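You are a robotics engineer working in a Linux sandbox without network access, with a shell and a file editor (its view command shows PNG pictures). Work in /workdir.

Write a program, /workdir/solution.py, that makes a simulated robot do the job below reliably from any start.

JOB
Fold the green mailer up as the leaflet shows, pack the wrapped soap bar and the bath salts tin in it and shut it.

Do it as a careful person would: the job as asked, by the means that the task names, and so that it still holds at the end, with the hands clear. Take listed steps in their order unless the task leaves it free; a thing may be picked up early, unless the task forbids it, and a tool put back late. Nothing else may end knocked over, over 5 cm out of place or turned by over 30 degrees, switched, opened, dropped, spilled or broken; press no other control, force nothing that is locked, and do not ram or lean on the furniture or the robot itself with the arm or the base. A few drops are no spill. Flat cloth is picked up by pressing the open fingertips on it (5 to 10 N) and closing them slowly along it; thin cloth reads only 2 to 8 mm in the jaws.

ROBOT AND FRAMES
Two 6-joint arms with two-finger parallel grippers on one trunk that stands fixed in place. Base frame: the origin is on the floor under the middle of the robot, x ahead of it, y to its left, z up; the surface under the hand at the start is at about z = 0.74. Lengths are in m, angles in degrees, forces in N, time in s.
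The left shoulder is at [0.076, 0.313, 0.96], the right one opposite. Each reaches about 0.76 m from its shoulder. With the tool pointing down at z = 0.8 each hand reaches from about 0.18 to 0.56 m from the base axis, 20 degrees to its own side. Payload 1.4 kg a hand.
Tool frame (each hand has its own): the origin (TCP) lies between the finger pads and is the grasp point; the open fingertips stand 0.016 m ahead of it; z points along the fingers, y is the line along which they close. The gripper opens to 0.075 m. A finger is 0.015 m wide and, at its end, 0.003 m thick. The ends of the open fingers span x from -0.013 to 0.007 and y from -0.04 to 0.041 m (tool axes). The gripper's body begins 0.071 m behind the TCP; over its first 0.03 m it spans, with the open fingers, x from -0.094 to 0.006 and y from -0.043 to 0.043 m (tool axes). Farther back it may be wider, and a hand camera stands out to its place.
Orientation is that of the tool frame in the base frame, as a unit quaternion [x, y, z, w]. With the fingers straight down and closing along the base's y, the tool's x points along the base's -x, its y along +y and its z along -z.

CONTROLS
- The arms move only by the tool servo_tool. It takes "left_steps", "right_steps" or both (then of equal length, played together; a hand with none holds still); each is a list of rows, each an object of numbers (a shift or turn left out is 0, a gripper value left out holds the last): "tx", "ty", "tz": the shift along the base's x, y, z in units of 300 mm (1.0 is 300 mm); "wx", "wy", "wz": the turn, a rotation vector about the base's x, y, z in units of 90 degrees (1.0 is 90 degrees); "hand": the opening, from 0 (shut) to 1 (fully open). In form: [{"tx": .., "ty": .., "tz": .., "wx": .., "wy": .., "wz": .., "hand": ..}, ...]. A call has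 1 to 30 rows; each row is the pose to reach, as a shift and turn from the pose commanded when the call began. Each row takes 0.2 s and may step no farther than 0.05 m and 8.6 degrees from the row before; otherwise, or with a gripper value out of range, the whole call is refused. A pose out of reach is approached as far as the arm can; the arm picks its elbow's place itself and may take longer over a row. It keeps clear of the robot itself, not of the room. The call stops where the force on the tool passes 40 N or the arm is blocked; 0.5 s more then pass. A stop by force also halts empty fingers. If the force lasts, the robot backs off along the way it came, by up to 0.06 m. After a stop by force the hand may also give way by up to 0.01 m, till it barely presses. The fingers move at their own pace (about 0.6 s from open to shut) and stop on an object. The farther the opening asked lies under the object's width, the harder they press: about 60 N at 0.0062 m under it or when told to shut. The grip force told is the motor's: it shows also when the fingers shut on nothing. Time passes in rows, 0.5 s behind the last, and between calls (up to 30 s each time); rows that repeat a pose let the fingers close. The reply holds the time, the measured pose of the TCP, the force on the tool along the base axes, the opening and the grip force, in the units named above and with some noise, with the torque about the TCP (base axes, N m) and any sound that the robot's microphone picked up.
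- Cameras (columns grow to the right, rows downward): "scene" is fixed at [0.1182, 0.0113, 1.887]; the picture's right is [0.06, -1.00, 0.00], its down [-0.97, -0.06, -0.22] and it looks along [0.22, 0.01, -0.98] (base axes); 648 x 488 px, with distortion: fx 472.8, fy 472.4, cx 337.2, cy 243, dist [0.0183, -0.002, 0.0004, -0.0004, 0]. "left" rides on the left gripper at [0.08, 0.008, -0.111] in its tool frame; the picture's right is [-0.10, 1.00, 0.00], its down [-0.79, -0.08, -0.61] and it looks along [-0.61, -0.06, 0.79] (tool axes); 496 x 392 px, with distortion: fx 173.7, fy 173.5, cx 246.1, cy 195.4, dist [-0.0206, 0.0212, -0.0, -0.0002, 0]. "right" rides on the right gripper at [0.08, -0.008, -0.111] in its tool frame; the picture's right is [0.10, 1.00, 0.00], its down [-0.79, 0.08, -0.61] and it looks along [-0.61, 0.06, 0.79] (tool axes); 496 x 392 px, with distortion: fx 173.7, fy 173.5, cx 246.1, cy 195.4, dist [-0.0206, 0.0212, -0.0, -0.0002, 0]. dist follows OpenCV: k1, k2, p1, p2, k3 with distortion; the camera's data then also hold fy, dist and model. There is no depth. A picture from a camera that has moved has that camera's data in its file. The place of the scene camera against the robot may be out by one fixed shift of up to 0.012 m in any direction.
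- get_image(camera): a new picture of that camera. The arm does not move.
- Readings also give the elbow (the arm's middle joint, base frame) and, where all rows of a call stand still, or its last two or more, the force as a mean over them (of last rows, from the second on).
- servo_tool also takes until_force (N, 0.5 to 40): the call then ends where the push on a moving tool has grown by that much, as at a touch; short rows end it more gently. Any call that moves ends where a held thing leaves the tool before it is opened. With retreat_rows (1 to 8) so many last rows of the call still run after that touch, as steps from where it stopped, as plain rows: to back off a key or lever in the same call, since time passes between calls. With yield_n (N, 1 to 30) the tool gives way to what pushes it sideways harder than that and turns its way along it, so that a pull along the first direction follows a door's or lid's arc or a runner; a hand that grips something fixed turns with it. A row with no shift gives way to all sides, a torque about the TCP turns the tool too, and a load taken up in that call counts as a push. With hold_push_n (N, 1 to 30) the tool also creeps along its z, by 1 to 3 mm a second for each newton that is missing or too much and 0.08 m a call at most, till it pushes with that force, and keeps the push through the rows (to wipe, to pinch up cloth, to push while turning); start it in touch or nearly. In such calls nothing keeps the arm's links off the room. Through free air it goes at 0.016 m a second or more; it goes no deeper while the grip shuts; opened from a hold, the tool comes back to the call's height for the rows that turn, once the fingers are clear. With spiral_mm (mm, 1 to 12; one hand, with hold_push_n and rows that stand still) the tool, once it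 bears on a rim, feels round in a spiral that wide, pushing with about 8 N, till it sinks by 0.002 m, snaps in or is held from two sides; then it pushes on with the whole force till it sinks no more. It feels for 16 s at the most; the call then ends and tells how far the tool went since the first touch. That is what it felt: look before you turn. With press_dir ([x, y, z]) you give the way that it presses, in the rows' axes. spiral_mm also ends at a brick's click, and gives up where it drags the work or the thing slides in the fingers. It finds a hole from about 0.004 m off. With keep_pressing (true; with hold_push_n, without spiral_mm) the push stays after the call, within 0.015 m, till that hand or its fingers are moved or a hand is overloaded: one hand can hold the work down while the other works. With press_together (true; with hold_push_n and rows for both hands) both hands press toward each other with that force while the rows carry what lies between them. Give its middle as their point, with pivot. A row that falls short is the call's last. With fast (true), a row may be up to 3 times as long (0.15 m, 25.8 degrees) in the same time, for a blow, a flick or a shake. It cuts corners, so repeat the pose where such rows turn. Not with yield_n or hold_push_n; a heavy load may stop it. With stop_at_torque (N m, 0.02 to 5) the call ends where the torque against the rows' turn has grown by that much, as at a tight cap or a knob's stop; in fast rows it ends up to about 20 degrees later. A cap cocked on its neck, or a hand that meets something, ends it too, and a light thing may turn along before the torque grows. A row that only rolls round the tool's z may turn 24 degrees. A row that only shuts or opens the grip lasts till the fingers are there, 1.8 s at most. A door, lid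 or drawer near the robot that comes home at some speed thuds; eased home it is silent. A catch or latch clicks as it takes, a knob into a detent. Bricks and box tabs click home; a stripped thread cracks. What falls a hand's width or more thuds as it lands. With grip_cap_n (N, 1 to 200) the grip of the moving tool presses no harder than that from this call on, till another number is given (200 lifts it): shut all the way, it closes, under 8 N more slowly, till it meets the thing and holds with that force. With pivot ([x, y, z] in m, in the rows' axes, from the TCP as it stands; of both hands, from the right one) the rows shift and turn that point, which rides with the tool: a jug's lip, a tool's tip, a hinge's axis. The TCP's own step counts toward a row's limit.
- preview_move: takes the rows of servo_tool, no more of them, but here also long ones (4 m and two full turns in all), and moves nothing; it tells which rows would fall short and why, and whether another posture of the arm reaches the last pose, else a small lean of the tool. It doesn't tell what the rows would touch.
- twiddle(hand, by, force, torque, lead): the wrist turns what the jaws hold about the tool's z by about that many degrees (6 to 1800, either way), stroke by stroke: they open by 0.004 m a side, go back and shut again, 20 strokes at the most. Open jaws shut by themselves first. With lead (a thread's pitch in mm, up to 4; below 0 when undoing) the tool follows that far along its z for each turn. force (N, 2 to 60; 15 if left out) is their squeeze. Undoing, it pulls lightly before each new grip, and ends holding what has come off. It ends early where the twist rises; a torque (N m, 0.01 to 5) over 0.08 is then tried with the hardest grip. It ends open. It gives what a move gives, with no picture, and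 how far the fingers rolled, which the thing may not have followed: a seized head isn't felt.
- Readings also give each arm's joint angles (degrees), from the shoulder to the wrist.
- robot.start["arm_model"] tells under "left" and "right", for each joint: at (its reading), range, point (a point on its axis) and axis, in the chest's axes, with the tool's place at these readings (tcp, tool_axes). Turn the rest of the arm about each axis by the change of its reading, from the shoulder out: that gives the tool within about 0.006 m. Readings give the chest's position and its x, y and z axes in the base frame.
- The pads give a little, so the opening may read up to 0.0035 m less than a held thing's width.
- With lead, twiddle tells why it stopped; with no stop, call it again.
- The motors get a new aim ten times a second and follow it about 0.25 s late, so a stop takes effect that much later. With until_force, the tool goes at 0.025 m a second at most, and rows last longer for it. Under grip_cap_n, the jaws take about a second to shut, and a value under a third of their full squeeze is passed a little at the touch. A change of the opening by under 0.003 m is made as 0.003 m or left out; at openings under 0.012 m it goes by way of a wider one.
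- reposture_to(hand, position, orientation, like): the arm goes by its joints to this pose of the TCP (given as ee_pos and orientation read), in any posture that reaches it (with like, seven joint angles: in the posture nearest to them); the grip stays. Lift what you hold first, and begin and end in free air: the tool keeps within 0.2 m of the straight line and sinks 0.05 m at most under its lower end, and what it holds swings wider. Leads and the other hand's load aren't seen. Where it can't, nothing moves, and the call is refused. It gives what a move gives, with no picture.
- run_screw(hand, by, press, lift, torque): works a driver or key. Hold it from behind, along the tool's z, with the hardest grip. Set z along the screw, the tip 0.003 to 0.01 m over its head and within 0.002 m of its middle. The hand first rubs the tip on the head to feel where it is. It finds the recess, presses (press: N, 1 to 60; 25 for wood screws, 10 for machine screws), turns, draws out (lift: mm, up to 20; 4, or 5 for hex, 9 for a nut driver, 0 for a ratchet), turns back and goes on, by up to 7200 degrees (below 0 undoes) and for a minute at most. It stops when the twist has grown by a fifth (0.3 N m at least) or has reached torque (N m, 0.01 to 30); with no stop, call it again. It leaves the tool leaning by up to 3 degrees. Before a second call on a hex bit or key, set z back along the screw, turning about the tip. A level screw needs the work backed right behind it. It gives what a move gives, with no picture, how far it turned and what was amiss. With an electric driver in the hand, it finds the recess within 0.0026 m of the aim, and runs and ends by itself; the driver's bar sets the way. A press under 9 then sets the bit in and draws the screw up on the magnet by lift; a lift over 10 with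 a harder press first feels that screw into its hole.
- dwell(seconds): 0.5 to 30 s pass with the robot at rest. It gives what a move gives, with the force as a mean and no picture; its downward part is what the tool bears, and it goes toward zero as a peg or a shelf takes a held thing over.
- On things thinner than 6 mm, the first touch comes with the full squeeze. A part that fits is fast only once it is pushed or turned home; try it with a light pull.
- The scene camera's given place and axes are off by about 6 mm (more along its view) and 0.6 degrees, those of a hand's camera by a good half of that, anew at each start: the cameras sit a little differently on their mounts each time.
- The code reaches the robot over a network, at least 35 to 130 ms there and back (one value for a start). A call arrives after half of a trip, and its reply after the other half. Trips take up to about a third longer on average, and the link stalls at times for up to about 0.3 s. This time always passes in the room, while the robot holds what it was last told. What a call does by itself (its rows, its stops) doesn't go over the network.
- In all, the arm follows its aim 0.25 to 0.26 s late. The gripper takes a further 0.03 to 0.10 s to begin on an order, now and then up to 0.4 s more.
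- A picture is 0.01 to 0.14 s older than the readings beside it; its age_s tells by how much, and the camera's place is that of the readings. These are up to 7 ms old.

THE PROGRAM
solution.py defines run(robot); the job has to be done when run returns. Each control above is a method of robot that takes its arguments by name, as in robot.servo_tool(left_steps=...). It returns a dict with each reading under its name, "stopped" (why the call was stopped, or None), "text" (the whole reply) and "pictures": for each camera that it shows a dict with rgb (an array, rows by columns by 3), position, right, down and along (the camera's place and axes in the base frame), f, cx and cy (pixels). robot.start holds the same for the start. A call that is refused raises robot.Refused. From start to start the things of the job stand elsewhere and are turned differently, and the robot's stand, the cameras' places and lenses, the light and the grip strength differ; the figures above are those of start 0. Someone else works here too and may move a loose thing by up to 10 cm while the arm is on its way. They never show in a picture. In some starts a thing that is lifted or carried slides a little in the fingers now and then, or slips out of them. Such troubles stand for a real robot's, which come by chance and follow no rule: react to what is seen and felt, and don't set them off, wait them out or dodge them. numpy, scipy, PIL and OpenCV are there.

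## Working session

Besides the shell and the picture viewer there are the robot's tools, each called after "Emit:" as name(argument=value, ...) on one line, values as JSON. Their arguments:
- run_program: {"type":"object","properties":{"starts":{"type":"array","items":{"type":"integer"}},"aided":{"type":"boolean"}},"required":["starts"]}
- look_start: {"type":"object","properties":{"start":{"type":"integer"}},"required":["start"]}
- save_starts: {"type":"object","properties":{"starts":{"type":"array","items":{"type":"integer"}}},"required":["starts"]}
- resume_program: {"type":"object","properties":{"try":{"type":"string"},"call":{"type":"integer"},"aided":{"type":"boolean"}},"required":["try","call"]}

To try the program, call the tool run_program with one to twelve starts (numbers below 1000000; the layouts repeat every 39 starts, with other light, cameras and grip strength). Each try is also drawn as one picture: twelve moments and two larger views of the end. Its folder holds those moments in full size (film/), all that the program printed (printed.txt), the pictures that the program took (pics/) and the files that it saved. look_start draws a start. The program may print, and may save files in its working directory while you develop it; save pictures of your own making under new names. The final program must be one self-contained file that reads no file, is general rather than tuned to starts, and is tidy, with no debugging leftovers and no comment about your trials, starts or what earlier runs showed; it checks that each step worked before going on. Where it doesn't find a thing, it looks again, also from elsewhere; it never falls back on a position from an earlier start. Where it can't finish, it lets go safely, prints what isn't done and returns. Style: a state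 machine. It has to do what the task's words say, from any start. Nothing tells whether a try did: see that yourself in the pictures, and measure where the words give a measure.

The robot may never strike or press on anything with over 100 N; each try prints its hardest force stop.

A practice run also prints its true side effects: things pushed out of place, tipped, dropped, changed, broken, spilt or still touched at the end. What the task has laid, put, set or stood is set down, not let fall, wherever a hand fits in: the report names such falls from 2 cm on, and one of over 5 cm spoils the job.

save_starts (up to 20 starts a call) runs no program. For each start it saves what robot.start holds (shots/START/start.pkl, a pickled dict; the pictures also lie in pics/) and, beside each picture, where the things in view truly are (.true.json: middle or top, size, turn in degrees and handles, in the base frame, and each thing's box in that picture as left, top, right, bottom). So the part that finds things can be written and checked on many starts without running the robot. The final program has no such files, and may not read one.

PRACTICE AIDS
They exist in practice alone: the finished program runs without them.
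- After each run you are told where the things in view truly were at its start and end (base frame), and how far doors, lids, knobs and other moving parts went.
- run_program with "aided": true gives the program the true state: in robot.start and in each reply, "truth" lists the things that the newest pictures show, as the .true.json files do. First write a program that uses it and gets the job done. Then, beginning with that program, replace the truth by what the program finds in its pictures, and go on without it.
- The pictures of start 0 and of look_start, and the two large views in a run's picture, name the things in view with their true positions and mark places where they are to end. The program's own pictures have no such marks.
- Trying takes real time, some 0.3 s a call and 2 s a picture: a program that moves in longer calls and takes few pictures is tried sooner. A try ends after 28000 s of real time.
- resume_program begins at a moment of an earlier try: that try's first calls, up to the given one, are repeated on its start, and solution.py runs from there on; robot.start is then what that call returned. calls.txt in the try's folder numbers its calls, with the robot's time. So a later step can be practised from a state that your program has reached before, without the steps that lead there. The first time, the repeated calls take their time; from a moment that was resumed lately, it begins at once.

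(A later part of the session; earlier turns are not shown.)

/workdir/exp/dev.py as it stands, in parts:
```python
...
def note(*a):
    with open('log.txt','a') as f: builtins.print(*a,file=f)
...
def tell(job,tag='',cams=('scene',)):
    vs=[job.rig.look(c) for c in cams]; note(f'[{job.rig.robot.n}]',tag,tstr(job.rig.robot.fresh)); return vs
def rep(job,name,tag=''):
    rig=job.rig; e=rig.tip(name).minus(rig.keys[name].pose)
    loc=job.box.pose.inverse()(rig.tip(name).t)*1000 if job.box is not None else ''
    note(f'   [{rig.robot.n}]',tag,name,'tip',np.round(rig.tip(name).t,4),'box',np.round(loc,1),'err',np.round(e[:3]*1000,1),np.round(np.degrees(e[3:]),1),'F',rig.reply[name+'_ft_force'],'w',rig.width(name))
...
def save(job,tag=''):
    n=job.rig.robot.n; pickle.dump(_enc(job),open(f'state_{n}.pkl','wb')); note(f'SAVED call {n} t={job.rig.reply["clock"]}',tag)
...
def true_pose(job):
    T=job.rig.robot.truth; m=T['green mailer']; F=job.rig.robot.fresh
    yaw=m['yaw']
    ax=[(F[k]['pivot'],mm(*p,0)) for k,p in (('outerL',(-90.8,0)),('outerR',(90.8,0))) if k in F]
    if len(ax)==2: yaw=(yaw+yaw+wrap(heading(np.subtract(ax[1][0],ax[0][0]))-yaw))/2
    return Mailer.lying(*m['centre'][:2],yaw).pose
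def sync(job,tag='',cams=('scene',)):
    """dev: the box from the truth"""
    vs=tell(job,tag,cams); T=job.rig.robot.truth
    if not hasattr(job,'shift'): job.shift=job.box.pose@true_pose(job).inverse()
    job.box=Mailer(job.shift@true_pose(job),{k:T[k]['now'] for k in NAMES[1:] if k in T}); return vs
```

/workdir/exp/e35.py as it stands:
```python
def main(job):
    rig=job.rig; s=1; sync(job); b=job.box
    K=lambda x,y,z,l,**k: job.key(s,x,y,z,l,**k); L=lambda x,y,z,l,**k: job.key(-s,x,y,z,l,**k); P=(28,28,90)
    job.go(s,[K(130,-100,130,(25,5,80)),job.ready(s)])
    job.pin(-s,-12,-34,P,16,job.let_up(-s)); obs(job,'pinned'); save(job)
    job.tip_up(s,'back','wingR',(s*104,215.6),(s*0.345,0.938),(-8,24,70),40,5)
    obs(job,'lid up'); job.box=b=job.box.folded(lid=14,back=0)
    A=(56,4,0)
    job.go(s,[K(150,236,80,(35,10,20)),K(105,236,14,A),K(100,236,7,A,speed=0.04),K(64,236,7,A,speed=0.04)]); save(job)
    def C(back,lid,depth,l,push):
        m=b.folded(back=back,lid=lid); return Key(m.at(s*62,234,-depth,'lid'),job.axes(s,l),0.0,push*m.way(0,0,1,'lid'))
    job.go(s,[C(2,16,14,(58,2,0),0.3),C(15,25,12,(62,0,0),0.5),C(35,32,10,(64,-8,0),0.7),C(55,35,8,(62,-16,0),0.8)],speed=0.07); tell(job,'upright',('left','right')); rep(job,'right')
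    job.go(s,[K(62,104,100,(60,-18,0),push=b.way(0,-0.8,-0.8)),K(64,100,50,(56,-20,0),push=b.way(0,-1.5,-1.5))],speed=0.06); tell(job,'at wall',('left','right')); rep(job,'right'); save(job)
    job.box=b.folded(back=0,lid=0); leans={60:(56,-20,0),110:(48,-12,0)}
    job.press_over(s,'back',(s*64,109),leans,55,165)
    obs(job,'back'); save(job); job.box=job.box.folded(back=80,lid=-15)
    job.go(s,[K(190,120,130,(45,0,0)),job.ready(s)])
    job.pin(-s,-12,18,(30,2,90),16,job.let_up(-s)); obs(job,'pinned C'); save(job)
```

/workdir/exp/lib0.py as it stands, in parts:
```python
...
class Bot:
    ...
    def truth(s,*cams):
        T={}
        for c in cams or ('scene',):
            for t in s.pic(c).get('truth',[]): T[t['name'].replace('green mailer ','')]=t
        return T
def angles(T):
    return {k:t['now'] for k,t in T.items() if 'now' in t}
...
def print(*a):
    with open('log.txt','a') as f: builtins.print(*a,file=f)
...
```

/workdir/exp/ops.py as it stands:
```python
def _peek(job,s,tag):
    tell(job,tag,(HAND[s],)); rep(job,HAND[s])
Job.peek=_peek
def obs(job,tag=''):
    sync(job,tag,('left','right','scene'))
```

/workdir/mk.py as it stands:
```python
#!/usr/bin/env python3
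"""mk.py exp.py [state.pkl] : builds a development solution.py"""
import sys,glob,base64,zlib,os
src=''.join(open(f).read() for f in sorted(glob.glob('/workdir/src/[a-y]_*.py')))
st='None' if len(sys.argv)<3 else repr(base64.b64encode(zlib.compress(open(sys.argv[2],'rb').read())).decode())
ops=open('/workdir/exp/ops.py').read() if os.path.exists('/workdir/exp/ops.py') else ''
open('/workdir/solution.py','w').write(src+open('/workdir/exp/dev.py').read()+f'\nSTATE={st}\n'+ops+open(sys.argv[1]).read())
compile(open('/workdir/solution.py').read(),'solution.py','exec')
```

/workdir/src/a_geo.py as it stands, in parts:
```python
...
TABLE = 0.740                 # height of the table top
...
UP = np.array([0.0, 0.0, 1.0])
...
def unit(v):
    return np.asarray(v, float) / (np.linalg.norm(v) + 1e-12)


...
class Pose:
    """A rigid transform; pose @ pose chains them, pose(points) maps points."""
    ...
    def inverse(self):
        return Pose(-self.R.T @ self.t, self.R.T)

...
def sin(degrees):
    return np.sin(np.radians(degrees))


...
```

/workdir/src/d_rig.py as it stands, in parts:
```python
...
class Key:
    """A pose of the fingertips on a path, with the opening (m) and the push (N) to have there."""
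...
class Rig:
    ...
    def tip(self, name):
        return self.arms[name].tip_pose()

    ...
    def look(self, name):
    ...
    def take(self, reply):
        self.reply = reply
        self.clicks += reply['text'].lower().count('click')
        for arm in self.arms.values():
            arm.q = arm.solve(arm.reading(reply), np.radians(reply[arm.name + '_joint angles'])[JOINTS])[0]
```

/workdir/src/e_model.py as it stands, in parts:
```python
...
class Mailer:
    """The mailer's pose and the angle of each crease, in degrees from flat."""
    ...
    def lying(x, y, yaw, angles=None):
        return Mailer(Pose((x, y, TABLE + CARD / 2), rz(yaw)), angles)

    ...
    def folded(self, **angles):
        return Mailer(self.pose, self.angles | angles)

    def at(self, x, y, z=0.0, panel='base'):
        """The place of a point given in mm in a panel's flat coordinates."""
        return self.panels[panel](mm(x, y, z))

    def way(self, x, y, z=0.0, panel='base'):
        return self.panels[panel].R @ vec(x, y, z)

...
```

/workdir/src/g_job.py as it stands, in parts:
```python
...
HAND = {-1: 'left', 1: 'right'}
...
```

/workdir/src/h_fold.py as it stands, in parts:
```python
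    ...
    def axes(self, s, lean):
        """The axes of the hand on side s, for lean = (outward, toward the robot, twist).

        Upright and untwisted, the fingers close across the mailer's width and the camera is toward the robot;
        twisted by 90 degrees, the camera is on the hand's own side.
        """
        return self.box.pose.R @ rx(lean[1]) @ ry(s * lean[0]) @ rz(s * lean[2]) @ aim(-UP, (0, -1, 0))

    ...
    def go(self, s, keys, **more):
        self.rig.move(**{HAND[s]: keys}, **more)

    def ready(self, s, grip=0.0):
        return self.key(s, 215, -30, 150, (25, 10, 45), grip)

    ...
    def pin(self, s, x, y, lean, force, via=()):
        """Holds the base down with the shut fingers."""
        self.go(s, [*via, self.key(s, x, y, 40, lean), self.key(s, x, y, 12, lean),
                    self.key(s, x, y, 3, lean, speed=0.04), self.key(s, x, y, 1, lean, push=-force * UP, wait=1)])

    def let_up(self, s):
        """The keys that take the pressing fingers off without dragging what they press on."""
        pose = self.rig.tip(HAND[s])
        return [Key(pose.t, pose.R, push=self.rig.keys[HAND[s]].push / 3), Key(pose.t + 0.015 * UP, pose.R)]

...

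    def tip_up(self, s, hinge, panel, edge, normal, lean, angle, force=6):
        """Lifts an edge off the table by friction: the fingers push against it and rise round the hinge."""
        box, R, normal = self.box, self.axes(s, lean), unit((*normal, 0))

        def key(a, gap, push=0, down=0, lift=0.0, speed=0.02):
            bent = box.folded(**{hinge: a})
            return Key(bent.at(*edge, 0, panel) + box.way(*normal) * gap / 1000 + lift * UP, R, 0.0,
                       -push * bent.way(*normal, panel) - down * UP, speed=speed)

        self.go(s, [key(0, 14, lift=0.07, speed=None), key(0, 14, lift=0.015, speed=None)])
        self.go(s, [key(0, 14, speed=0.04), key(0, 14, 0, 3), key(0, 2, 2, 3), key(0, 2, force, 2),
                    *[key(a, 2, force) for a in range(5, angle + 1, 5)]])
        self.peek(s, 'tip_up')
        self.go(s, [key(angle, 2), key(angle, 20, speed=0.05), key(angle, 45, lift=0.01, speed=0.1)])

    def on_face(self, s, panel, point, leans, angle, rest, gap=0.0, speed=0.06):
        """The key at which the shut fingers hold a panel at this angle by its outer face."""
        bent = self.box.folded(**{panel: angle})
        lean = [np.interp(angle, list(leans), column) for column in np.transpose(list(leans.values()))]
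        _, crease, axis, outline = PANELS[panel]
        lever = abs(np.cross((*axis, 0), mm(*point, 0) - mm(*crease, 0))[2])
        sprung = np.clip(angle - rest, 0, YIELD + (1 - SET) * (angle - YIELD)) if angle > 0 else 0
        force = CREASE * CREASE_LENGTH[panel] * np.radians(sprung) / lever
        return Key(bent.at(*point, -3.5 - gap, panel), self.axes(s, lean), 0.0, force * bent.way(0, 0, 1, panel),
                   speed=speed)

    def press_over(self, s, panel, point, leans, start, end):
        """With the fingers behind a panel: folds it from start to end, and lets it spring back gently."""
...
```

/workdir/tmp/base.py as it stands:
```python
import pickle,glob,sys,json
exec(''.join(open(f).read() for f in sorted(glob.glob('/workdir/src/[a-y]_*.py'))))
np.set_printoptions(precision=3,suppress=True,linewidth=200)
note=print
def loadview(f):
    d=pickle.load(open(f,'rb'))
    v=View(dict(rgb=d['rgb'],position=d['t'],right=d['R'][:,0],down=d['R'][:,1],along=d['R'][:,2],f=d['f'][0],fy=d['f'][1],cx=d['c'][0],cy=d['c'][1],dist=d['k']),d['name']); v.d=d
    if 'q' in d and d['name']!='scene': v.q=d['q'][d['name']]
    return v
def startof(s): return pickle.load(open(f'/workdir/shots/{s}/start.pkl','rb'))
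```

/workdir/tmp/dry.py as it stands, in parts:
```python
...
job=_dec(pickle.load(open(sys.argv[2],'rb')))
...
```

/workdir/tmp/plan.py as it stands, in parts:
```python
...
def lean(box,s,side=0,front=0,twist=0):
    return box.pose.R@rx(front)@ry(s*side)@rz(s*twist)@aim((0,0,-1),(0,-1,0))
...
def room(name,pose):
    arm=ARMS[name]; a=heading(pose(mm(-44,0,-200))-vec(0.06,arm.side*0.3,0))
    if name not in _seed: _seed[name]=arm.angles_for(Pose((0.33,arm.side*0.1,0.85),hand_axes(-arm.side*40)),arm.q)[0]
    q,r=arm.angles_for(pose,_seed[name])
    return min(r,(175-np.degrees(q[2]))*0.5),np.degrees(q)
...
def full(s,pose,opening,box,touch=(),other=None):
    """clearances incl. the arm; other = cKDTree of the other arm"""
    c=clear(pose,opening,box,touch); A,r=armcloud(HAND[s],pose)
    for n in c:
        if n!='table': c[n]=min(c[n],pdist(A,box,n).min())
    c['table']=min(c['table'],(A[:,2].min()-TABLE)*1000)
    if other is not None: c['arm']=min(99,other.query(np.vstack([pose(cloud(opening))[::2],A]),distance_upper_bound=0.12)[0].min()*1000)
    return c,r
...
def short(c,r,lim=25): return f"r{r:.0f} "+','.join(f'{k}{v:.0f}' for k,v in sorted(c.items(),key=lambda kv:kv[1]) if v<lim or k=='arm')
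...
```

```bash
cd /workdir && cat > tmp/p3.py <<'EOF'
exec(open('/workdir/tmp/plan.py').read())
for x0 in (0.36,0.375):
  b=Mailer.lying(x0,0,-90,dict(front=10,lid=14))
  for l in ((56,4,0),(56,15,0),(52,20,10),(56,20,20),(50,25,0),(56,15,-15),(56,15,30),(48,20,30),(56,25,40)):
    out=[]
    for X,Z in ((100,7),(64,7)):
        p=Pose(b.at(X,236,Z),lean(b,1,*l)); c,r=full(1,p,0,b); out.append(short(c,r,12)+f" el{room('right',p)[1][2]:.0f}")
    print(x0,l,out)
EOF
python3 tmp/p3.py
```

```text
0.36 (56, 4, 0) ['r-90 table9 el1', 'r-90 tuck-0,lid4,wingR8,table9 el-1']
0.36 (56, 15, 0) ['r32 table8 el34', 'r33 tuck-0,lid-0,wingR4,table8 el35']
0.36 (52, 20, 10) ['r38 table10,wingR10 el52', 'r40 tuck-1,lid0,wingR2,table10 el51']
0.36 (56, 20, 20) ['r34 table8,wingR11 el53', 'r36 tuck-1,lid-1,wingR-1,table8 el53']
0.36 (50, 25, 0) ['r41 wingR10,table10 el61', 'r43 tuck-1,lid-0,wingR3,table10 el60']
0.36 (56, 15, -15) ['r29 table8 el31', 'r31 tuck-0,lid2,wingR6,table8 el33']
0.36 (56, 15, 30) ['r34 table9,wingR11 el45', 'r36 tuck-1,wingR0,lid0,table9 el45']
0.36 (48, 20, 30) ['r43 wingR8,table12 el59', 'r45 tuck-1,lid-1,wingR1,table12 el57']
0.36 (56, 25, 40) ['r35 table-10,wingR7 el68', 'r38 table-10,tuck-1,wingR-0,lid0 el68']
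0.375 (56, 4, 0) ['r-90 table9 el-1', 'r-90 tuck-0,lid4,wingR8,table9 el-1']
0.375 (56, 15, 0) ['r-90 table8 el5', 'r-90 tuck-0,lid-0,wingR4,table8 el2']
0.375 (52, 20, 10) ['r38 table10,wingR10 el41', 'r37 tuck-1,lid0,wingR2,table10 el39']
0.375 (56, 20, 20) ['r34 table8,wingR11 el42', 'r36 tuck-1,lid-1,wingR-1,table8 el42']
0.375 (50, 25, 0) ['r41 wingR10,table10 el52', 'r43 tuck-1,lid-0,wingR3,table10 el51']
0.375 (56, 15, -15) ['r-90 table8 el2', 'r-90 tuck-0,lid2,wingR6,table8 el-1']
0.375 (56, 15, 30) ['r28 table9,wingR11 el30', 'r27 tuck-1,wingR0,lid0,table9 el29']
0.375 (48, 20, 30) ['r43 wingR8,table12 el49', 'r44 tuck-1,lid-1,wingR1,table12 el47']
0.375 (56, 25, 40) ['r35 table-10,wingR7 el61', 'r37 table-10,tuck-1,wingR-0,lid0 el60']
```

```bash
cd /workdir && sed -i 's/A=(56,4,0)/A=(52,22,0)/; s/K(150,236,80,(35,10,20)),K(105,236,14,A),K(100,236,7,A,speed=0.04),K(64,236,7,A,speed=0.04)/K(140,236,80,(35,20,20)),K(105,244,14,A),K(100,244,7,A,speed=0.04),K(64,246,7,A,speed=0.04)/; s/m.at(s\*62,234,-depth/m.at(s*62,240,-depth/; s/C(2,16,14,(58,2,0),0.3),C(15,25,12,(62,0,0),0.5)/C(2,16,16,(55,20,0),0.3),C(15,25,14,(60,10,0),0.5)/; s/C(35,32,10,(64,-8,0),0.7)/C(35,32,12,(64,-4,0),0.7)/' exp/e35.py; python3 tmp/dry.py exp/e35.py runs/044_start8/state_64.pkl; ./mk.py exp/e35.py runs/044_start8/state_64.pkl
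```

```text
main:4 r rows 10 room 39@4  
pin:738 l rows 19 room 39@0  table5@0
tip_up:757 r rows 12 room 36@9  
tip_up:758 r rows 39 room 40@38  
tip_up:761 r rows 5 room 32@4  
main:9 r rows 21 room 32@0  tuck1@20 lid6@20
main:12 r rows 19 room 24@18  tuck4@0 lid7@0
main:13 r rows 12 room 24@0  
press_over:777 r rows 16 room 29@1  
press_over:781 r rows 14 room 28@13  
main:17 r rows 12 room 27@1  
pin:738 l rows 11 room 41@0  back5@10 lid5@10
time 48
```

Emit:
resume_program(try="044_start8", call=64, aided=true)

```text
start 8: the program ran to its end; ended at 146 s after 35 calls; force stops 0; side effects: pillow box is still touched; picture: runs/049_start8/film.png
truly, at the start (base frame, m): green mailer middle [0.437, -0.01, 0.741], turned -93.0 degrees; wrapped soap bar middle [0.572, 0.149, 0.749], turned -123.0 degrees; green mailer inside top [0.441, -0.011, 0.742], turned -93.0 degrees; bath salts tin middle [0.582, -0.338, 0.749], turned 94.0 degrees; green mailer left inner wall middle [0.447, 0.178, 0.741], turned to 0.0 degrees (shut 90.0, open 0.0); green mailer left wall top middle [0.445, 0.145, 0.741], turned to 0.0 degrees (shut 90.0, open 0.0); green mailer right inner wall middle [0.428, -0.198, 0.741], turned to 0.0 degrees (shut 90.0, open 0.0); green mailer left front ear middle [0.358, 0.107, 0.741], turned to -0.0 degrees (shut 90.0, open 0.0); green mailer left outer wall middle [0.443, 0.111, 0.741], turned to -0.0 degrees (shut 90.0, open 0.0); green mailer right wall top middle [0.43, -0.165, 0.741], turned to 0.0 degrees (shut 90.0, open 0.0)
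truly, at the end (base frame, m): green mailer middle [0.368, 0.006, 0.741], turned -93.0 degrees; wrapped soap bar middle [0.558, 0.168, 0.749], turned -155.0 degrees; green mailer inside top [0.372, 0.006, 0.742], turned -93.0 degrees; bath salts tin middle [0.582, -0.338, 0.749], turned 94.0 degrees; green mailer back wall middle [0.455, 0.001, 0.741], turned to -0.0 degrees (shut 90.0, open 0.0); green mailer front wall middle [0.281, 0.01, 0.745], turned to 8.3 degrees (shut 90.0, open 0.0); green mailer right outer wall middle [0.361, -0.116, 0.741], turned to 0.0 degrees (shut 90.0, open 0.0); green mailer left outer wall middle [0.374, 0.128, 0.741], turned to 0.1 degrees (shut 90.0, open 0.0); green mailer right back ear middle [0.447, -0.112, 0.741], turned to 0.0 degrees (shut 90.0, open 0.0); green mailer left back ear middle [0.459, 0.114, 0.741], turned to 0.0 degrees (shut 90.0, open 0.0); green mailer right front ear middle [0.277, -0.103, 0.745], turned to -0.0 degrees (shut 90.0, open 0.0); green mailer lid middle [0.54, -0.003, 0.743], turned to 2.2 degrees (shut 90.0, open 0.0); green mailer right wall top middle [0.36, -0.149, 0.741], turned to -0.0 degrees (shut 90.0, open 0.0); green mailer left front ear middle [0.288, 0.123, 0.745], turned to -0.0 degrees (shut 90.0, open 0.0); green mailer right inner wall middle [0.358, -0.182, 0.741], turned to -0.0 degrees (shut 90.0, open 0.0); green mailer right lid wing middle [0.536, -0.109, 0.743], turned to -0.1 degrees (shut 90.0, open 0.0)
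truly, parts that move: green mailer left inner wall turns from 90 (shut) to 0 (open) degrees: 0 at the start, 0 to 0 on the way, -0 at the end; green mailer left wall top turns from 90 (shut) to 0 (open) degrees: 0 at the start, 0 to 0 on the way, 0 at the end; green mailer right inner wall turns from 90 (shut) to 0 (open) degrees: 0 at the start, 0 to 0 on the way, -0 at the end; green mailer left front ear turns from 90 (shut) to 0 (open) degrees: -0 at the start, -0 to -0 on the way, -0 at the end; green mailer left outer wall turns from 90 (shut) to 0 (open) degrees: -0 at the start, -0 to 0.1 on the way, 0.1 at the end; green mailer right wall top turns from 90 (shut) to 0 (open) degrees: 0 at the start, 0 to 0 on the way, -0 at the end; green mailer back wall turns from 90 (shut) to 0 (open) degrees: 0 at the start, 0 to 14.2 on the way, -0 at the end; green mailer front wall turns from 90 (shut) to 0 (open) degrees: 8.4 at the start, 8.3 to 8.4 on the way, 8.3 at the end
```

```bash
cd /workdir && ./lg; ./last 5 0.6 '*' 10
```

```text
== /workdir/runs/049_start8
[65]  M [0.37, 0.002, 0.741] yaw -92.0 tilt 0 front=8
[70] pinned M [0.369, 0.004, 0.741] yaw -93.0 tilt 0 front=8
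SAVED call 70 t=99.8 
[74] tip_up M [0.369, 0.004, 0.741] yaw -93.0 tilt 0 front=8 lid=2
   [74]  right tip [ 0.5117 -0.1155  0.8188] box [102.3 153.5  77.8] err [-26.5   4.2 -24.8] [-0.2  6.6  0.6] F [8.3, 4.6, -1.4] w 0.0
[78] lid up M [0.369, 0.004, 0.741] yaw -93.0 tilt 0 front=8
SAVED call 79 t=119.8 
[82] upright M [0.369, 0.004, 0.741] yaw -93.0 tilt 0 front=8
   [82]  right tip [ 0.4577 -0.0722  0.9114] box [ 62.6  96.8 170.4] err [-2.8 -0.4 -2.4] [0.2 1.4 0.1] F [7.3, -1.4, -0.4] w 0.0
[85] at wall M [0.369, 0.004, 0.741] yaw -93.0 tilt 0 front=8 lid=2
   [85]  right tip [ 0.4527 -0.0753  0.7835] box [66.1 92.  42.5] err [-8.1 -1.5 -7.5] [-0.9  1.9  0.1] F [-7.3, 1.1, 1.2] w 0.0
SAVED call 85 t=127.9 
[90] pressed back 165 M [0.369, 0.004, 0.741] yaw -93.0 tilt 0 front=8
   [90]  right tip [ 0.3644 -0.0735  0.7564] box [70.   3.7 15.4] err [ -5.5  -5.7 -13.2] [-2.7  0.8  0.1] F [-0.6, 0.4, -2.4] w 0.0
[94] back M [0.369, 0.004, 0.741] yaw -93.0 tilt 0 front=8
SAVED call 94 t=138.6 
[99] pinned C M [0.368, 0.006, 0.741] yaw -93.0 tilt 0 front=8 lid=2
SAVED call 99 t=145.6 
SAVED call 99 t=145.6 end
```

View /workdir/tmp/m.png

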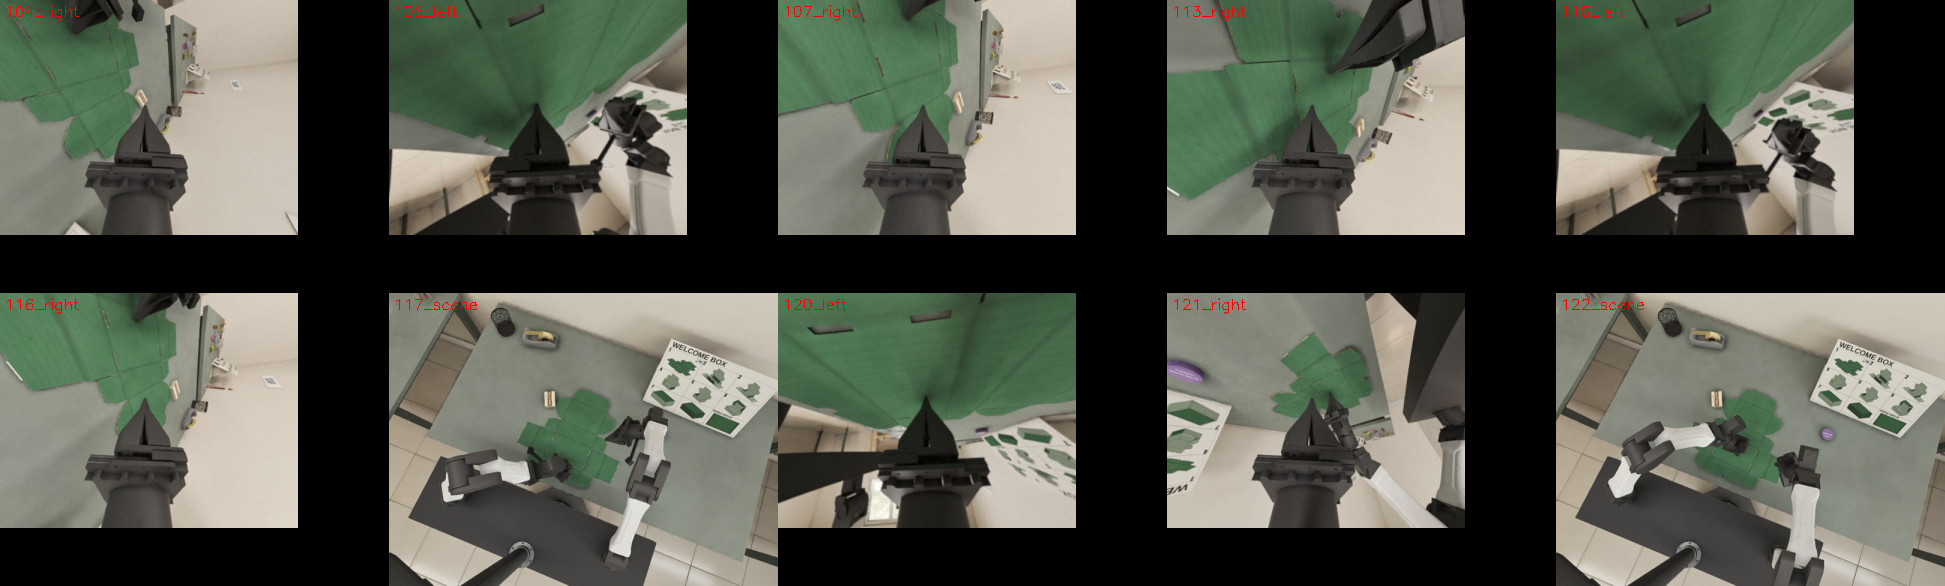

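```bash
cd /workdir && cat > exp/e36.py <<'EOF'
def main(job):
    rig=job.rig; sync(job); s=1
    V=[(fr,10,N,0.015) for fr in (-7,-11,-16,-22) for N in (3.5,5.5)]+[(-11,10,4.5,0.1),(-16,10,4.5,0.1),(-7,10,4.5,0.1),(-2,10,4.5,0.1),(-11,25,4.5,0.03),(-4,25,4.5,0.03),(4,25,4.5,0.03),(-11,40,4.5,0.03),(-2,40,4.5,0.03),(6,40,4.5,0.03)]
    for fr,sd,N,sp in V:
        b=job.box.folded(front=0); R=job.axes(s,(sd,fr,90)); I=b.pose.inverse()
        def key(a,gap,push=0,down=0,lift=0.0,speed=0.02,**k):
            bent=b.folded(front=a)
            return Key(bent.at(s*45,-117.6,0,'front')+b.way(0,-1,0)*gap/1000+(lift+0.001)*UP,R,0.0,push*b.way(0,1,0)-down*UP,speed=speed,**k)
        try:
            job.go(s,[key(0,8,lift=0.012,speed=0.08),key(0,8,speed=0.03),key(0,8,0,1.5),key(0,2,N,1.5,speed=0.03),key(0,2,N,0.5,wait=1)]); p=I(rig.tip('right').t)*1000
            job.go(s,[key(14,2,N,speed=sp)]); out=[]; t0=rig.reply['clock']
            for w in (0.5,1,2,0):
                q=I(rig.tip('right').t)*1000; rig.look('right'); a=rig.robot.truth['front']['now']
                out.append(f"t{rig.reply['clock']-t0:.1f} a{a:.1f} loss{q[2]-p[2]-61.6*sin(a):.1f}")
                if a<2 or not w: break
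                rig.take(rig.robot.dwell(seconds=w))
            note((fr,sd,N,sp),p.round(1)[1:],' | '.join(out))
            job.go(s,[key(6,2,N,speed=0.04),key(0,2,2,1),key(0,9,speed=0.05)] if a>3 else [key(14,9,speed=0.06)],settle=0)
        except Trouble as e: note((fr,sd,N),e); job.go(s,[key(16,19,speed=0.06)])
        rig.look('right'); job.box=Mailer(job.shift@true_pose(job))
        if rig.robot.truth['front']['now']>1.5: note('set',rig.robot.truth['front']['now'])
EOF
./mk.py exp/e36.py runs/041_start8/state_53.pkl
```

```text
(no output)
```

Emit:
resume_program(try="041_start8", call=53, aided=true)

```text
start 8: the program ran to its end; ended at 267 s after 191 calls; force stops 0; side effects: pillow box is still touched; pillow box front is still touched; picture: runs/050_start8/film.png
truly, at the start (base frame, m): green mailer middle [0.437, -0.01, 0.741], turned -93.0 degrees; wrapped soap bar middle [0.572, 0.149, 0.749], turned -123.0 degrees; green mailer inside top [0.441, -0.011, 0.742], turned -93.0 degrees; bath salts tin middle [0.582, -0.338, 0.749], turned 94.0 degrees; green mailer left inner wall middle [0.447, 0.178, 0.741], turned to 0.0 degrees (shut 90.0, open 0.0); green mailer left wall top middle [0.445, 0.145, 0.741], turned to 0.0 degrees (shut 90.0, open 0.0); green mailer right inner wall middle [0.428, -0.198, 0.741], turned to 0.0 degrees (shut 90.0, open 0.0); green mailer left front ear middle [0.358, 0.107, 0.741], turned to -0.0 degrees (shut 90.0, open 0.0); green mailer left outer wall middle [0.443, 0.111, 0.741], turned to -0.0 degrees (shut 90.0, open 0.0); green mailer right wall top middle [0.43, -0.165, 0.741], turned to 0.0 degrees (shut 90.0, open 0.0)
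truly, at the end (base frame, m): green mailer middle [0.372, 0.001, 0.741], turned -91.0 degrees; wrapped soap bar middle [0.559, 0.167, 0.749], turned -153.0 degrees; green mailer inside top [0.376, 0.001, 0.742], turned -91.0 degrees; bath salts tin middle [0.582, -0.338, 0.749], turned 94.0 degrees; green mailer back wall middle [0.459, -0.001, 0.741], turned to 0.0 degrees (shut 90.0, open 0.0); green mailer right front ear middle [0.284, -0.11, 0.741], turned to 0.0 degrees (shut 90.0, open 0.0); green mailer front wall middle [0.285, 0.003, 0.741], turned to 0.2 degrees (shut 90.0, open 0.0); green mailer left back ear middle [0.46, 0.112, 0.741], turned to 0.0 degrees (shut 90.0, open 0.0); green mailer right back ear middle [0.454, -0.114, 0.741], turned to 0.0 degrees (shut 90.0, open 0.0); green mailer lid middle [0.545, -0.003, 0.741], turned to -0.0 degrees (shut 90.0, open 0.0); green mailer left outer wall middle [0.375, 0.123, 0.741], turned to 0.0 degrees (shut 90.0, open 0.0); green mailer right outer wall middle [0.369, -0.121, 0.741], turned to 0.0 degrees (shut 90.0, open 0.0); green mailer right wall top middle [0.368, -0.154, 0.741], turned to 0.0 degrees (shut 90.0, open 0.0); green mailer left lid wing middle [0.548, 0.102, 0.741], turned to 0.3 degrees (shut 90.0, open 0.0); green mailer left wall top middle [0.376, 0.156, 0.741], turned to 0.0 degrees (shut 90.0, open 0.0); green mailer right lid wing middle [0.543, -0.109, 0.741], turned to 0.0 degrees (shut 90.0, open 0.0)
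truly, parts that move: green mailer left inner wall turns from 90 (shut) to 0 (open) degrees: 0 at the start, 0 to 0 on the way, 0 at the end; green mailer left wall top turns from 90 (shut) to 0 (open) degrees: 0 at the start, 0 to 0 on the way, 0 at the end; green mailer right inner wall turns from 90 (shut) to 0 (open) degrees: 0 at the start, 0 to 0 on the way, 0 at the end; green mailer left front ear turns from 90 (shut) to 0 (open) degrees: -0 at the start, -0 to -0 on the way, 0 at the end; green mailer left outer wall turns from 90 (shut) to 0 (open) degrees: -0 at the start, -0 to -0 on the way, 0 at the end; green mailer right wall top turns from 90 (shut) to 0 (open) degrees: 0 at the start, 0 to 0 on the way, 0 at the end; green mailer right front ear turns from 90 (shut) to 0 (open) degrees: 0 at the start, 0 to 0 on the way, 0 at the end; green mailer right outer wall turns from 90 (shut) to 0 (open) degrees: -0 at the start, -0 to -0 on the way, 0 at the end
```

```bash
cd /workdir && ./lg
```

```text
== /workdir/runs/050_start8
[54]  M [0.369, 0.002, 0.741] yaw -92.0 tilt 0 
(-7, 10, 3.5, 0.015) [-120.7    2.4] t0.0 a7.1 loss0.6 | t1.1 a7.8 loss0.6 | t2.7 a8.0 loss0.6 | t5.4 a8.3 loss0.6
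(-7, 10, 5.5, 0.015) [-119.6    2. ] t0.0 a8.6 loss1.2 | t1.2 a8.7 loss1.2 | t2.8 a8.9 loss1.2 | t5.4 a9.3 loss1.1
(-11, 10, 3.5, 0.015) [-120.4    2.2] t0.0 a7.6 loss0.9 | t1.1 a7.8 loss0.9 | t2.7 a8.0 loss0.9 | t5.3 a8.3 loss0.8
(-11, 10, 5.5, 0.015) [-120.3    1.9] t0.0 a8.0 loss1.0 | t1.1 a8.2 loss1.1 | t2.7 a8.5 loss0.9 | t5.4 a8.8 loss0.9
(-16, 10, 3.5, 0.015) [-121.3    1.9] t0.0 a8.4 loss0.6 | t1.1 a8.5 loss0.7 | t2.8 a8.7 loss0.7 | t5.4 a9.1 loss0.5
(-16, 10, 5.5, 0.015) [-120.4    1.6] t0.0 a8.6 loss1.0 | t1.2 a8.7 loss1.1 | t2.8 a9.0 loss1.0 | t5.4 a9.3 loss1.0
(-22, 10, 3.5, 0.015) [-121.     1.7] t0.0 a8.1 loss0.7 | t1.1 a8.2 loss0.8 | t2.8 a8.5 loss0.8 | t5.4 a-0.0 loss12.0
(-22, 10, 5.5, 0.015) [-120.2    1.3] t0.0 a7.8 loss1.2 | t1.2 a8.0 loss1.2 | t2.8 a8.3 loss1.1 | t5.4 a8.7 loss1.2
(-11, 10, 4.5, 0.1) [-119.9    2. ] t0.0 a9.1 loss0.7 | t1.2 a9.6 loss0.7 | t2.8 a9.8 loss0.9 | t5.4 a10.2 loss0.8
(-16, 10, 4.5, 0.1) [-120.     1.7] t0.0 a8.3 loss0.9 | t1.1 a8.5 loss0.8 | t2.7 a8.7 loss0.8 | t5.3 a9.1 loss0.8
(-7, 10, 4.5, 0.1) [-120.3    2.4] t0.0 a8.3 loss0.4 | t1.1 a8.5 loss0.4 | t2.7 a8.7 loss0.4 | t5.4 a9.0 loss0.4
(-2, 10, 4.5, 0.1) [-120.2    2.4] t0.0 a9.4 loss0.8 | t1.1 a9.5 loss0.8 | t2.8 a0.0 loss16.4
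(-11, 25, 4.5, 0.03) [-119.6    3.3] t0.0 a7.8 loss1.0 | t1.2 a8.0 loss0.9 | t2.8 a8.1 loss1.0 | t5.4 a8.4 loss0.9
(-4, 25, 4.5, 0.03) [-119.7    3.9] t0.0 a7.3 loss0.8 | t1.2 a7.3 loss0.9 | t2.8 a7.3 loss1.0 | t5.4 a0.1 loss18.1
(4, 25, 4.5, 0.03) [-121.7    4.4] t0.0 a0.6 loss19.2
(-11, 40, 4.5, 0.03) [-121.9    4.6] t0.0 a7.5 loss0.4 | t1.1 a7.6 loss0.3 | t2.7 a7.6 loss0.4 | t5.3 a7.8 loss0.4
(-2, 40, 4.5, 0.03) [-122.2    5.2] t0.0 a6.9 loss0.4 | t1.1 a7.0 loss0.3 | t2.8 a7.1 loss0.2 | t5.4 a7.2 loss0.2
(6, 40, 4.5, 0.03) [-121.2    5.7] t0.0 a6.3 loss0.8 | t1.1 a6.3 loss0.8 | t2.7 a6.4 loss0.7 | t5.3 a6.4 loss0.8
SAVED call 244 t=266.6 end
```

```bash
cd /workdir && python3 - <<'EOF'
s=open('src/h_fold.py').read()
a=s.index("    def tip_up(self"); b=s.index("    def on_face(")
s=s[:a]+'''    def tip_up(self, s, panel, edge, normal, lean, stages, force):
        """Bends an edge up off the table by friction: the overhanging fingers push against it and rise quickly.

        stages are the creases' angles on the way.
        """
        box, R = self.box, self.axes(s, lean)
        out = box.way(*unit((s * normal[0], normal[1], 0)))

        def key(point, gap, push=0.0, down=0.0, speed=0.03, wait=0):
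            return Key(point + out * gap / 1000, R, 0.0, -push * out - down * UP, wait, speed)

        now = box.at(s * edge[0], edge[1], 0, panel)
        below = (now[2] - TABLE - 0.002) * UP
        foot, path = now - below, [box.folded(**stage).at(s * edge[0], edge[1], 0, panel) - below for stage in stages]
        gap = 2 + 1000 * below[2] * 0.3
        self.go(s, [key(foot + 0.06 * UP, gap + 8, speed=None), key(foot + 0.012 * UP, gap + 8, speed=0.1),
                    key(foot, gap + 8), key(foot, gap + 8, 0, 1.5), key(foot, 2, force, 1.5),
                    key(foot, 2, force, 0.5, wait=1), *[key(point, 2, force, speed=0.08) for point in path],
                    key(path[-1], 2, force, wait=1), key(path[-1], 6, speed=0.1), key(path[-1], 30, speed=0.1)])

'''+s[b:]
open('src/h_fold.py','w').write(s)
EOF
cat > exp/e37.py <<'EOF'
def main(job):
    rig=job.rig; s=1; sync(job)
    K=lambda x,y,z,l,**k: job.key(s,x,y,z,l,**k); L=lambda x,y,z,l,**k: job.key(-s,x,y,z,l,**k); P=(28,28,90)
    for i in range(1 if 'DRY' in globals() else 4):
        job.tip_up(s,'front',(45,-117.6),(0,-1),(20,-18,90),[dict(front=a) for a in (20,32,44)],5.5); sync(job,'front up',('right',))
        if job.box.angles['front']>7: break
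    job.go(s,[K(130,-100,130,(25,5,80)),job.ready(s)])
    job.pin(-s,-12,-34,P,17,job.let_up(-s)); obs(job,'pinned'); save(job)
    for i in range(1 if 'DRY' in globals() else 4):
        job.tip_up(s,'wingR',(104,215.6),(0.345,0.938),(-4,24,70),[dict(back=a/4,lid=a) for a in (20,35,50)],5); obs(job,'lid up')
        if job.box.angles['lid']>11: break
    save(job); b=job.box; l0=b.angles['lid']
    A=(52,22,0)
    job.go(s,[K(140,236,90,(35,20,20)),K(105,244,14,A),K(100,244,7,A,speed=0.04),K(64,246,7,A,speed=0.04)]); save(job)
    def C(back,lid,depth,l,push):
        m=b.folded(back=back,lid=lid); return Key(m.at(s*62,240,-depth,'lid'),job.axes(s,l),0.0,push*m.way(0,0,1,'lid'))
    job.go(s,[C(2,l0+2,16,(55,20,0),0.3),C(15,28,14,(60,10,0),0.5),C(35,33,12,(64,-4,0),0.7),C(55,35,8,(62,-16,0),0.8)],speed=0.07); tell(job,'upright',('left','right')); rep(job,'right')
    job.go(s,[K(62,104,100,(60,-18,0),push=b.way(0,-0.8,-0.8)),K(64,100,50,(56,-20,0),push=b.way(0,-1.5,-1.5))],speed=0.06); tell(job,'at wall',('left','right')); rep(job,'right'); save(job)
    job.box=b.folded(back=0,lid=0); leans={60:(56,-20,0),110:(48,-12,0)}
    job.press_over(s,'back',(s*64,109),leans,55,165)
    obs(job,'back'); save(job)
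EOF
python3 tmp/dry.py exp/e37.py runs/041_start8/state_53.pkl; ./mk.py exp/e37.py runs/041_start8/state_53.pkl
```

```text
tip_up:763 r rows 28 room 41@27  
main:7 r rows 10 room 38@0  
pin:738 l rows 19 room 39@0  table5@0
tip_up:763 r rows 35 room 44@9  
main:14 r rows 21 room 38@13  
main:17 r rows 20 room 24@19  table-1@0
main:18 r rows 12 room 24@0  
press_over:782 r rows 16 room 29@1  
press_over:786 r rows 14 room 28@13  
time 42
```

Emit:
resume_program(try="041_start8", call=53, aided=true)

```text
start 8: the program ran to its end; ended at 143 s after 43 calls; force stops 0; side effects: pillow box is still touched; picture: runs/051_start8/film.png
truly, at the start (base frame, m): green mailer middle [0.437, -0.01, 0.741], turned -93.0 degrees; wrapped soap bar middle [0.572, 0.149, 0.749], turned -123.0 degrees; green mailer inside top [0.441, -0.011, 0.742], turned -93.0 degrees; bath salts tin middle [0.582, -0.338, 0.749], turned 94.0 degrees; green mailer left inner wall middle [0.447, 0.178, 0.741], turned to 0.0 degrees (shut 90.0, open 0.0); green mailer left wall top middle [0.445, 0.145, 0.741], turned to 0.0 degrees (shut 90.0, open 0.0); green mailer right inner wall middle [0.428, -0.198, 0.741], turned to 0.0 degrees (shut 90.0, open 0.0); green mailer left front ear middle [0.358, 0.107, 0.741], turned to -0.0 degrees (shut 90.0, open 0.0); green mailer left outer wall middle [0.443, 0.111, 0.741], turned to -0.0 degrees (shut 90.0, open 0.0); green mailer right wall top middle [0.43, -0.165, 0.741], turned to 0.0 degrees (shut 90.0, open 0.0)
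truly, at the end (base frame, m): green mailer middle [0.368, 0.005, 0.741], turned -93.0 degrees; wrapped soap bar middle [0.558, 0.168, 0.749], turned -155.0 degrees; green mailer inside top [0.372, 0.005, 0.742], turned -93.0 degrees; bath salts tin middle [0.582, -0.338, 0.749], turned 94.0 degrees; green mailer front wall middle [0.283, 0.009, 0.749], turned to 15.2 degrees (shut 90.0, open 0.0); green mailer right back ear middle [0.448, -0.112, 0.741], turned to 0.0 degrees (shut 90.0, open 0.0); green mailer right front ear middle [0.278, -0.104, 0.749], turned to -0.0 degrees (shut 90.0, open 0.0); green mailer left front ear middle [0.289, 0.122, 0.749], turned to -0.0 degrees (shut 90.0, open 0.0); green mailer right outer wall middle [0.362, -0.117, 0.741], turned to 0.3 degrees (shut 90.0, open 0.0); green mailer right lid wing middle [0.537, -0.109, 0.741], turned to 0.0 degrees (shut 90.0, open 0.0); green mailer back wall middle [0.455, 0.001, 0.741], turned to -0.0 degrees (shut 90.0, open 0.0); green mailer left outer wall middle [0.374, 0.127, 0.741], turned to 0.0 degrees (shut 90.0, open 0.0); green mailer right wall top middle [0.36, -0.15, 0.741], turned to -0.1 degrees (shut 90.0, open 0.0); green mailer right inner wall middle [0.359, -0.183, 0.741], turned to -0.1 degrees (shut 90.0, open 0.0); green mailer left wall top middle [0.376, 0.16, 0.741], turned to -0.0 degrees (shut 90.0, open 0.0); green mailer left back ear middle [0.459, 0.114, 0.741], turned to 0.0 degrees (shut 90.0, open 0.0)
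truly, parts that move: green mailer left inner wall turns from 90 (shut) to 0 (open) degrees: 0 at the start, 0 to 0 on the way, -0 at the end; green mailer left wall top turns from 90 (shut) to 0 (open) degrees: 0 at the start, 0 to 0 on the way, -0 at the end; green mailer right inner wall turns from 90 (shut) to 0 (open) degrees: 0 at the start, -0.1 to 0 on the way, -0.1 at the end; green mailer left front ear turns from 90 (shut) to 0 (open) degrees: -0 at the start, -0 to -0 on the way, -0 at the end; green mailer left outer wall turns from 90 (shut) to 0 (open) degrees: -0 at the start, -0 to -0 on the way, 0 at the end; green mailer right wall top turns from 90 (shut) to 0 (open) degrees: 0 at the start, -0.1 to 0 on the way, -0.1 at the end; green mailer right front ear turns from 90 (shut) to 0 (open) degrees: 0 at the start, 0 to 0 on the way, -0 at the end; green mailer right outer wall turns from 90 (shut) to 0 (open) degrees: -0 at the start, -0 to 0.4 on the way, 0.3 at the end
```

```bash
cd /workdir && ./lg; ./last 4 0.6 '*' 8
```

```text
== /workdir/runs/051_start8
[54]  M [0.369, 0.002, 0.741] yaw -92.0 tilt 0 
[56] front up M [0.369, 0.002, 0.741] yaw -92.0 tilt 0 front=4
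[58] front up M [0.37, 0.003, 0.741] yaw -92.0 tilt 0 front=15
[63] pinned M [0.368, 0.005, 0.741] yaw -93.0 tilt 0 front=15
SAVED call 63 t=91.2 
[68] lid up M [0.368, 0.005, 0.741] yaw -93.0 tilt 0 front=15 back=1 lid=-1
[72] lid up M [0.368, 0.005, 0.741] yaw -93.0 tilt 0 front=15
[76] lid up M [0.368, 0.005, 0.741] yaw -93.0 tilt 0 front=15
[80] lid up M [0.368, 0.005, 0.741] yaw -93.0 tilt 0 front=15
SAVED call 80 t=119.1 
SAVED call 81 t=124.3 
[84] upright M [0.368, 0.005, 0.741] yaw -93.0 tilt 0 front=15
   [84]  right tip [ 0.4582 -0.0719  0.9115] box [ 62.9  98.4 170.5] err [-1.2 -0.9 -2.3] [0.2 0.6 0.1] F [7.9, -1.5, -0.4] w 0.0
[87] at wall M [0.368, 0.005, 0.741] yaw -93.0 tilt 0 front=15
   [87]  right tip [ 0.4523 -0.0753  0.783 ] box [66.8 92.7 42. ] err [-7.4 -2.3 -8. ] [-0.8  1.7  0.3] F [-5.2, -0.1, 1.0] w 0.0
SAVED call 87 t=132.4 
[92] pressed back 165 M [0.368, 0.005, 0.741] yaw -93.0 tilt 0 front=15
   [92]  right tip [ 0.3589 -0.0739  0.7552] box [71.8 -0.5 14.2] err [ -9.8  -7.1 -14.5] [-2.8  1.5  0.1] F [-0.4, -0.7, -1.8] w 0.0
[96] back M [0.368, 0.005, 0.741] yaw -93.0 tilt 0 front=15
SAVED call 96 t=143.1 
SAVED call 96 t=143.1 end
```

View /workdir/tmp/m.png

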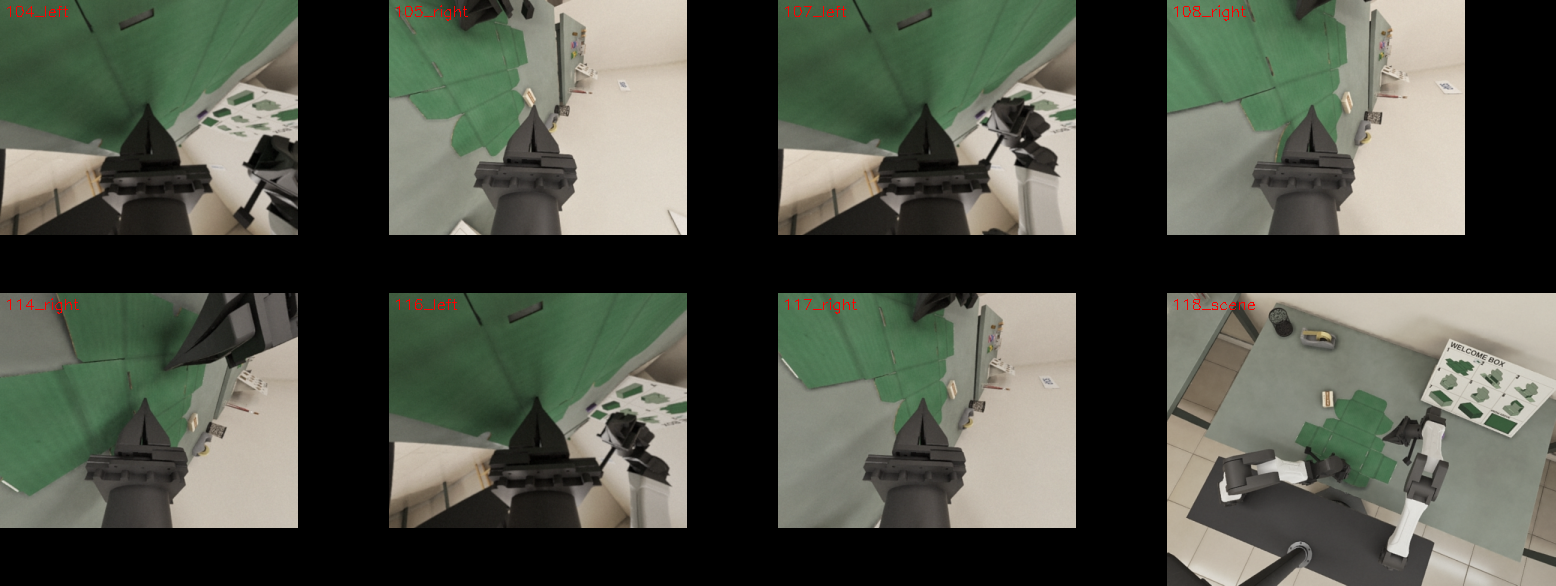

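```bash
cd /workdir && cat > exp/e38.py <<'EOF'
def trial(job,s,panel,edge,normal,lean,N,sp,h,names):
    rig=job.rig; b=job.box; R=job.axes(s,lean); out=b.way(*unit((s*normal[0],normal[1],0))); foot=b.at(s*edge[0],edge[1],1)
    def key(z,gap,push=0,down=0,speed=0.03,wait=0): return Key(foot+z/1000*UP+out*gap/1000,R,0.0,-push*out-down*UP,wait,speed)
    try:
        job.go(s,[key(14,12,speed=0.1),key(0,10),key(0,10,0,1.5),key(0,2,N,1.5),key(0,2,N,0.5,wait=1),key(h,0,N,speed=sp)]); rig.look(HAND[s]); T=rig.robot.truth
        a=[T[n]['now'] for n in names]; z=(rig.tip(HAND[s]).t-foot); ok=sum(a)>3
        note(panel,lean,N,sp,'HOLD' if ok else '-',a,'tip out',round(z@out*1000,1),'z',round(z[2]*1000,1),T['green mailer']['centre'][:2],T['green mailer']['yaw'])
        job.go(s,[key(h,2,speed=0.08),key(h,14,speed=0.08)],settle=0)
    except Trouble as e: note(lean,e); job.go(s,[key(h,19,speed=0.06)])
    rig.look(HAND[s]); job.box=Mailer(job.shift@true_pose(job))
def main(job):
    sync(job); s=1
    job.go(s,job.key(s,125,240,80,(0,15,70)))
    for l in ((0,8,70),(0,14,70),(0,19,70),(15,14,70),(15,20,70),(30,14,70),(30,22,70),(-10,12,70)):
        for N,sp in ((4,0.03),(4,0.08),(5.5,0.08)): trial(job,s,'wingR',(104,215.6),(0.345,0.938),l,N,sp,26,('back','lid','wingR'))
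    job.go(s,[job.key(s,240,100,90,(0,15,30)),job.key(s,240,-30,60,(-10,0,0))])
    for l in ((-8,0,0),(-14,0,0),(-19,0,0),(-14,20,0),(-8,30,0),(25,0,90),(35,0,90)):
        for N,sp in ((4,0.03),(5.5,0.08)): trial(job,s,'innerR',(217,-30),(1,0),l,N,sp,22,('outerR','topR','innerR'))
EOF
./mk.py exp/e38.py runs/051_start8/state_63.pkl
```

```text
(no output)
```

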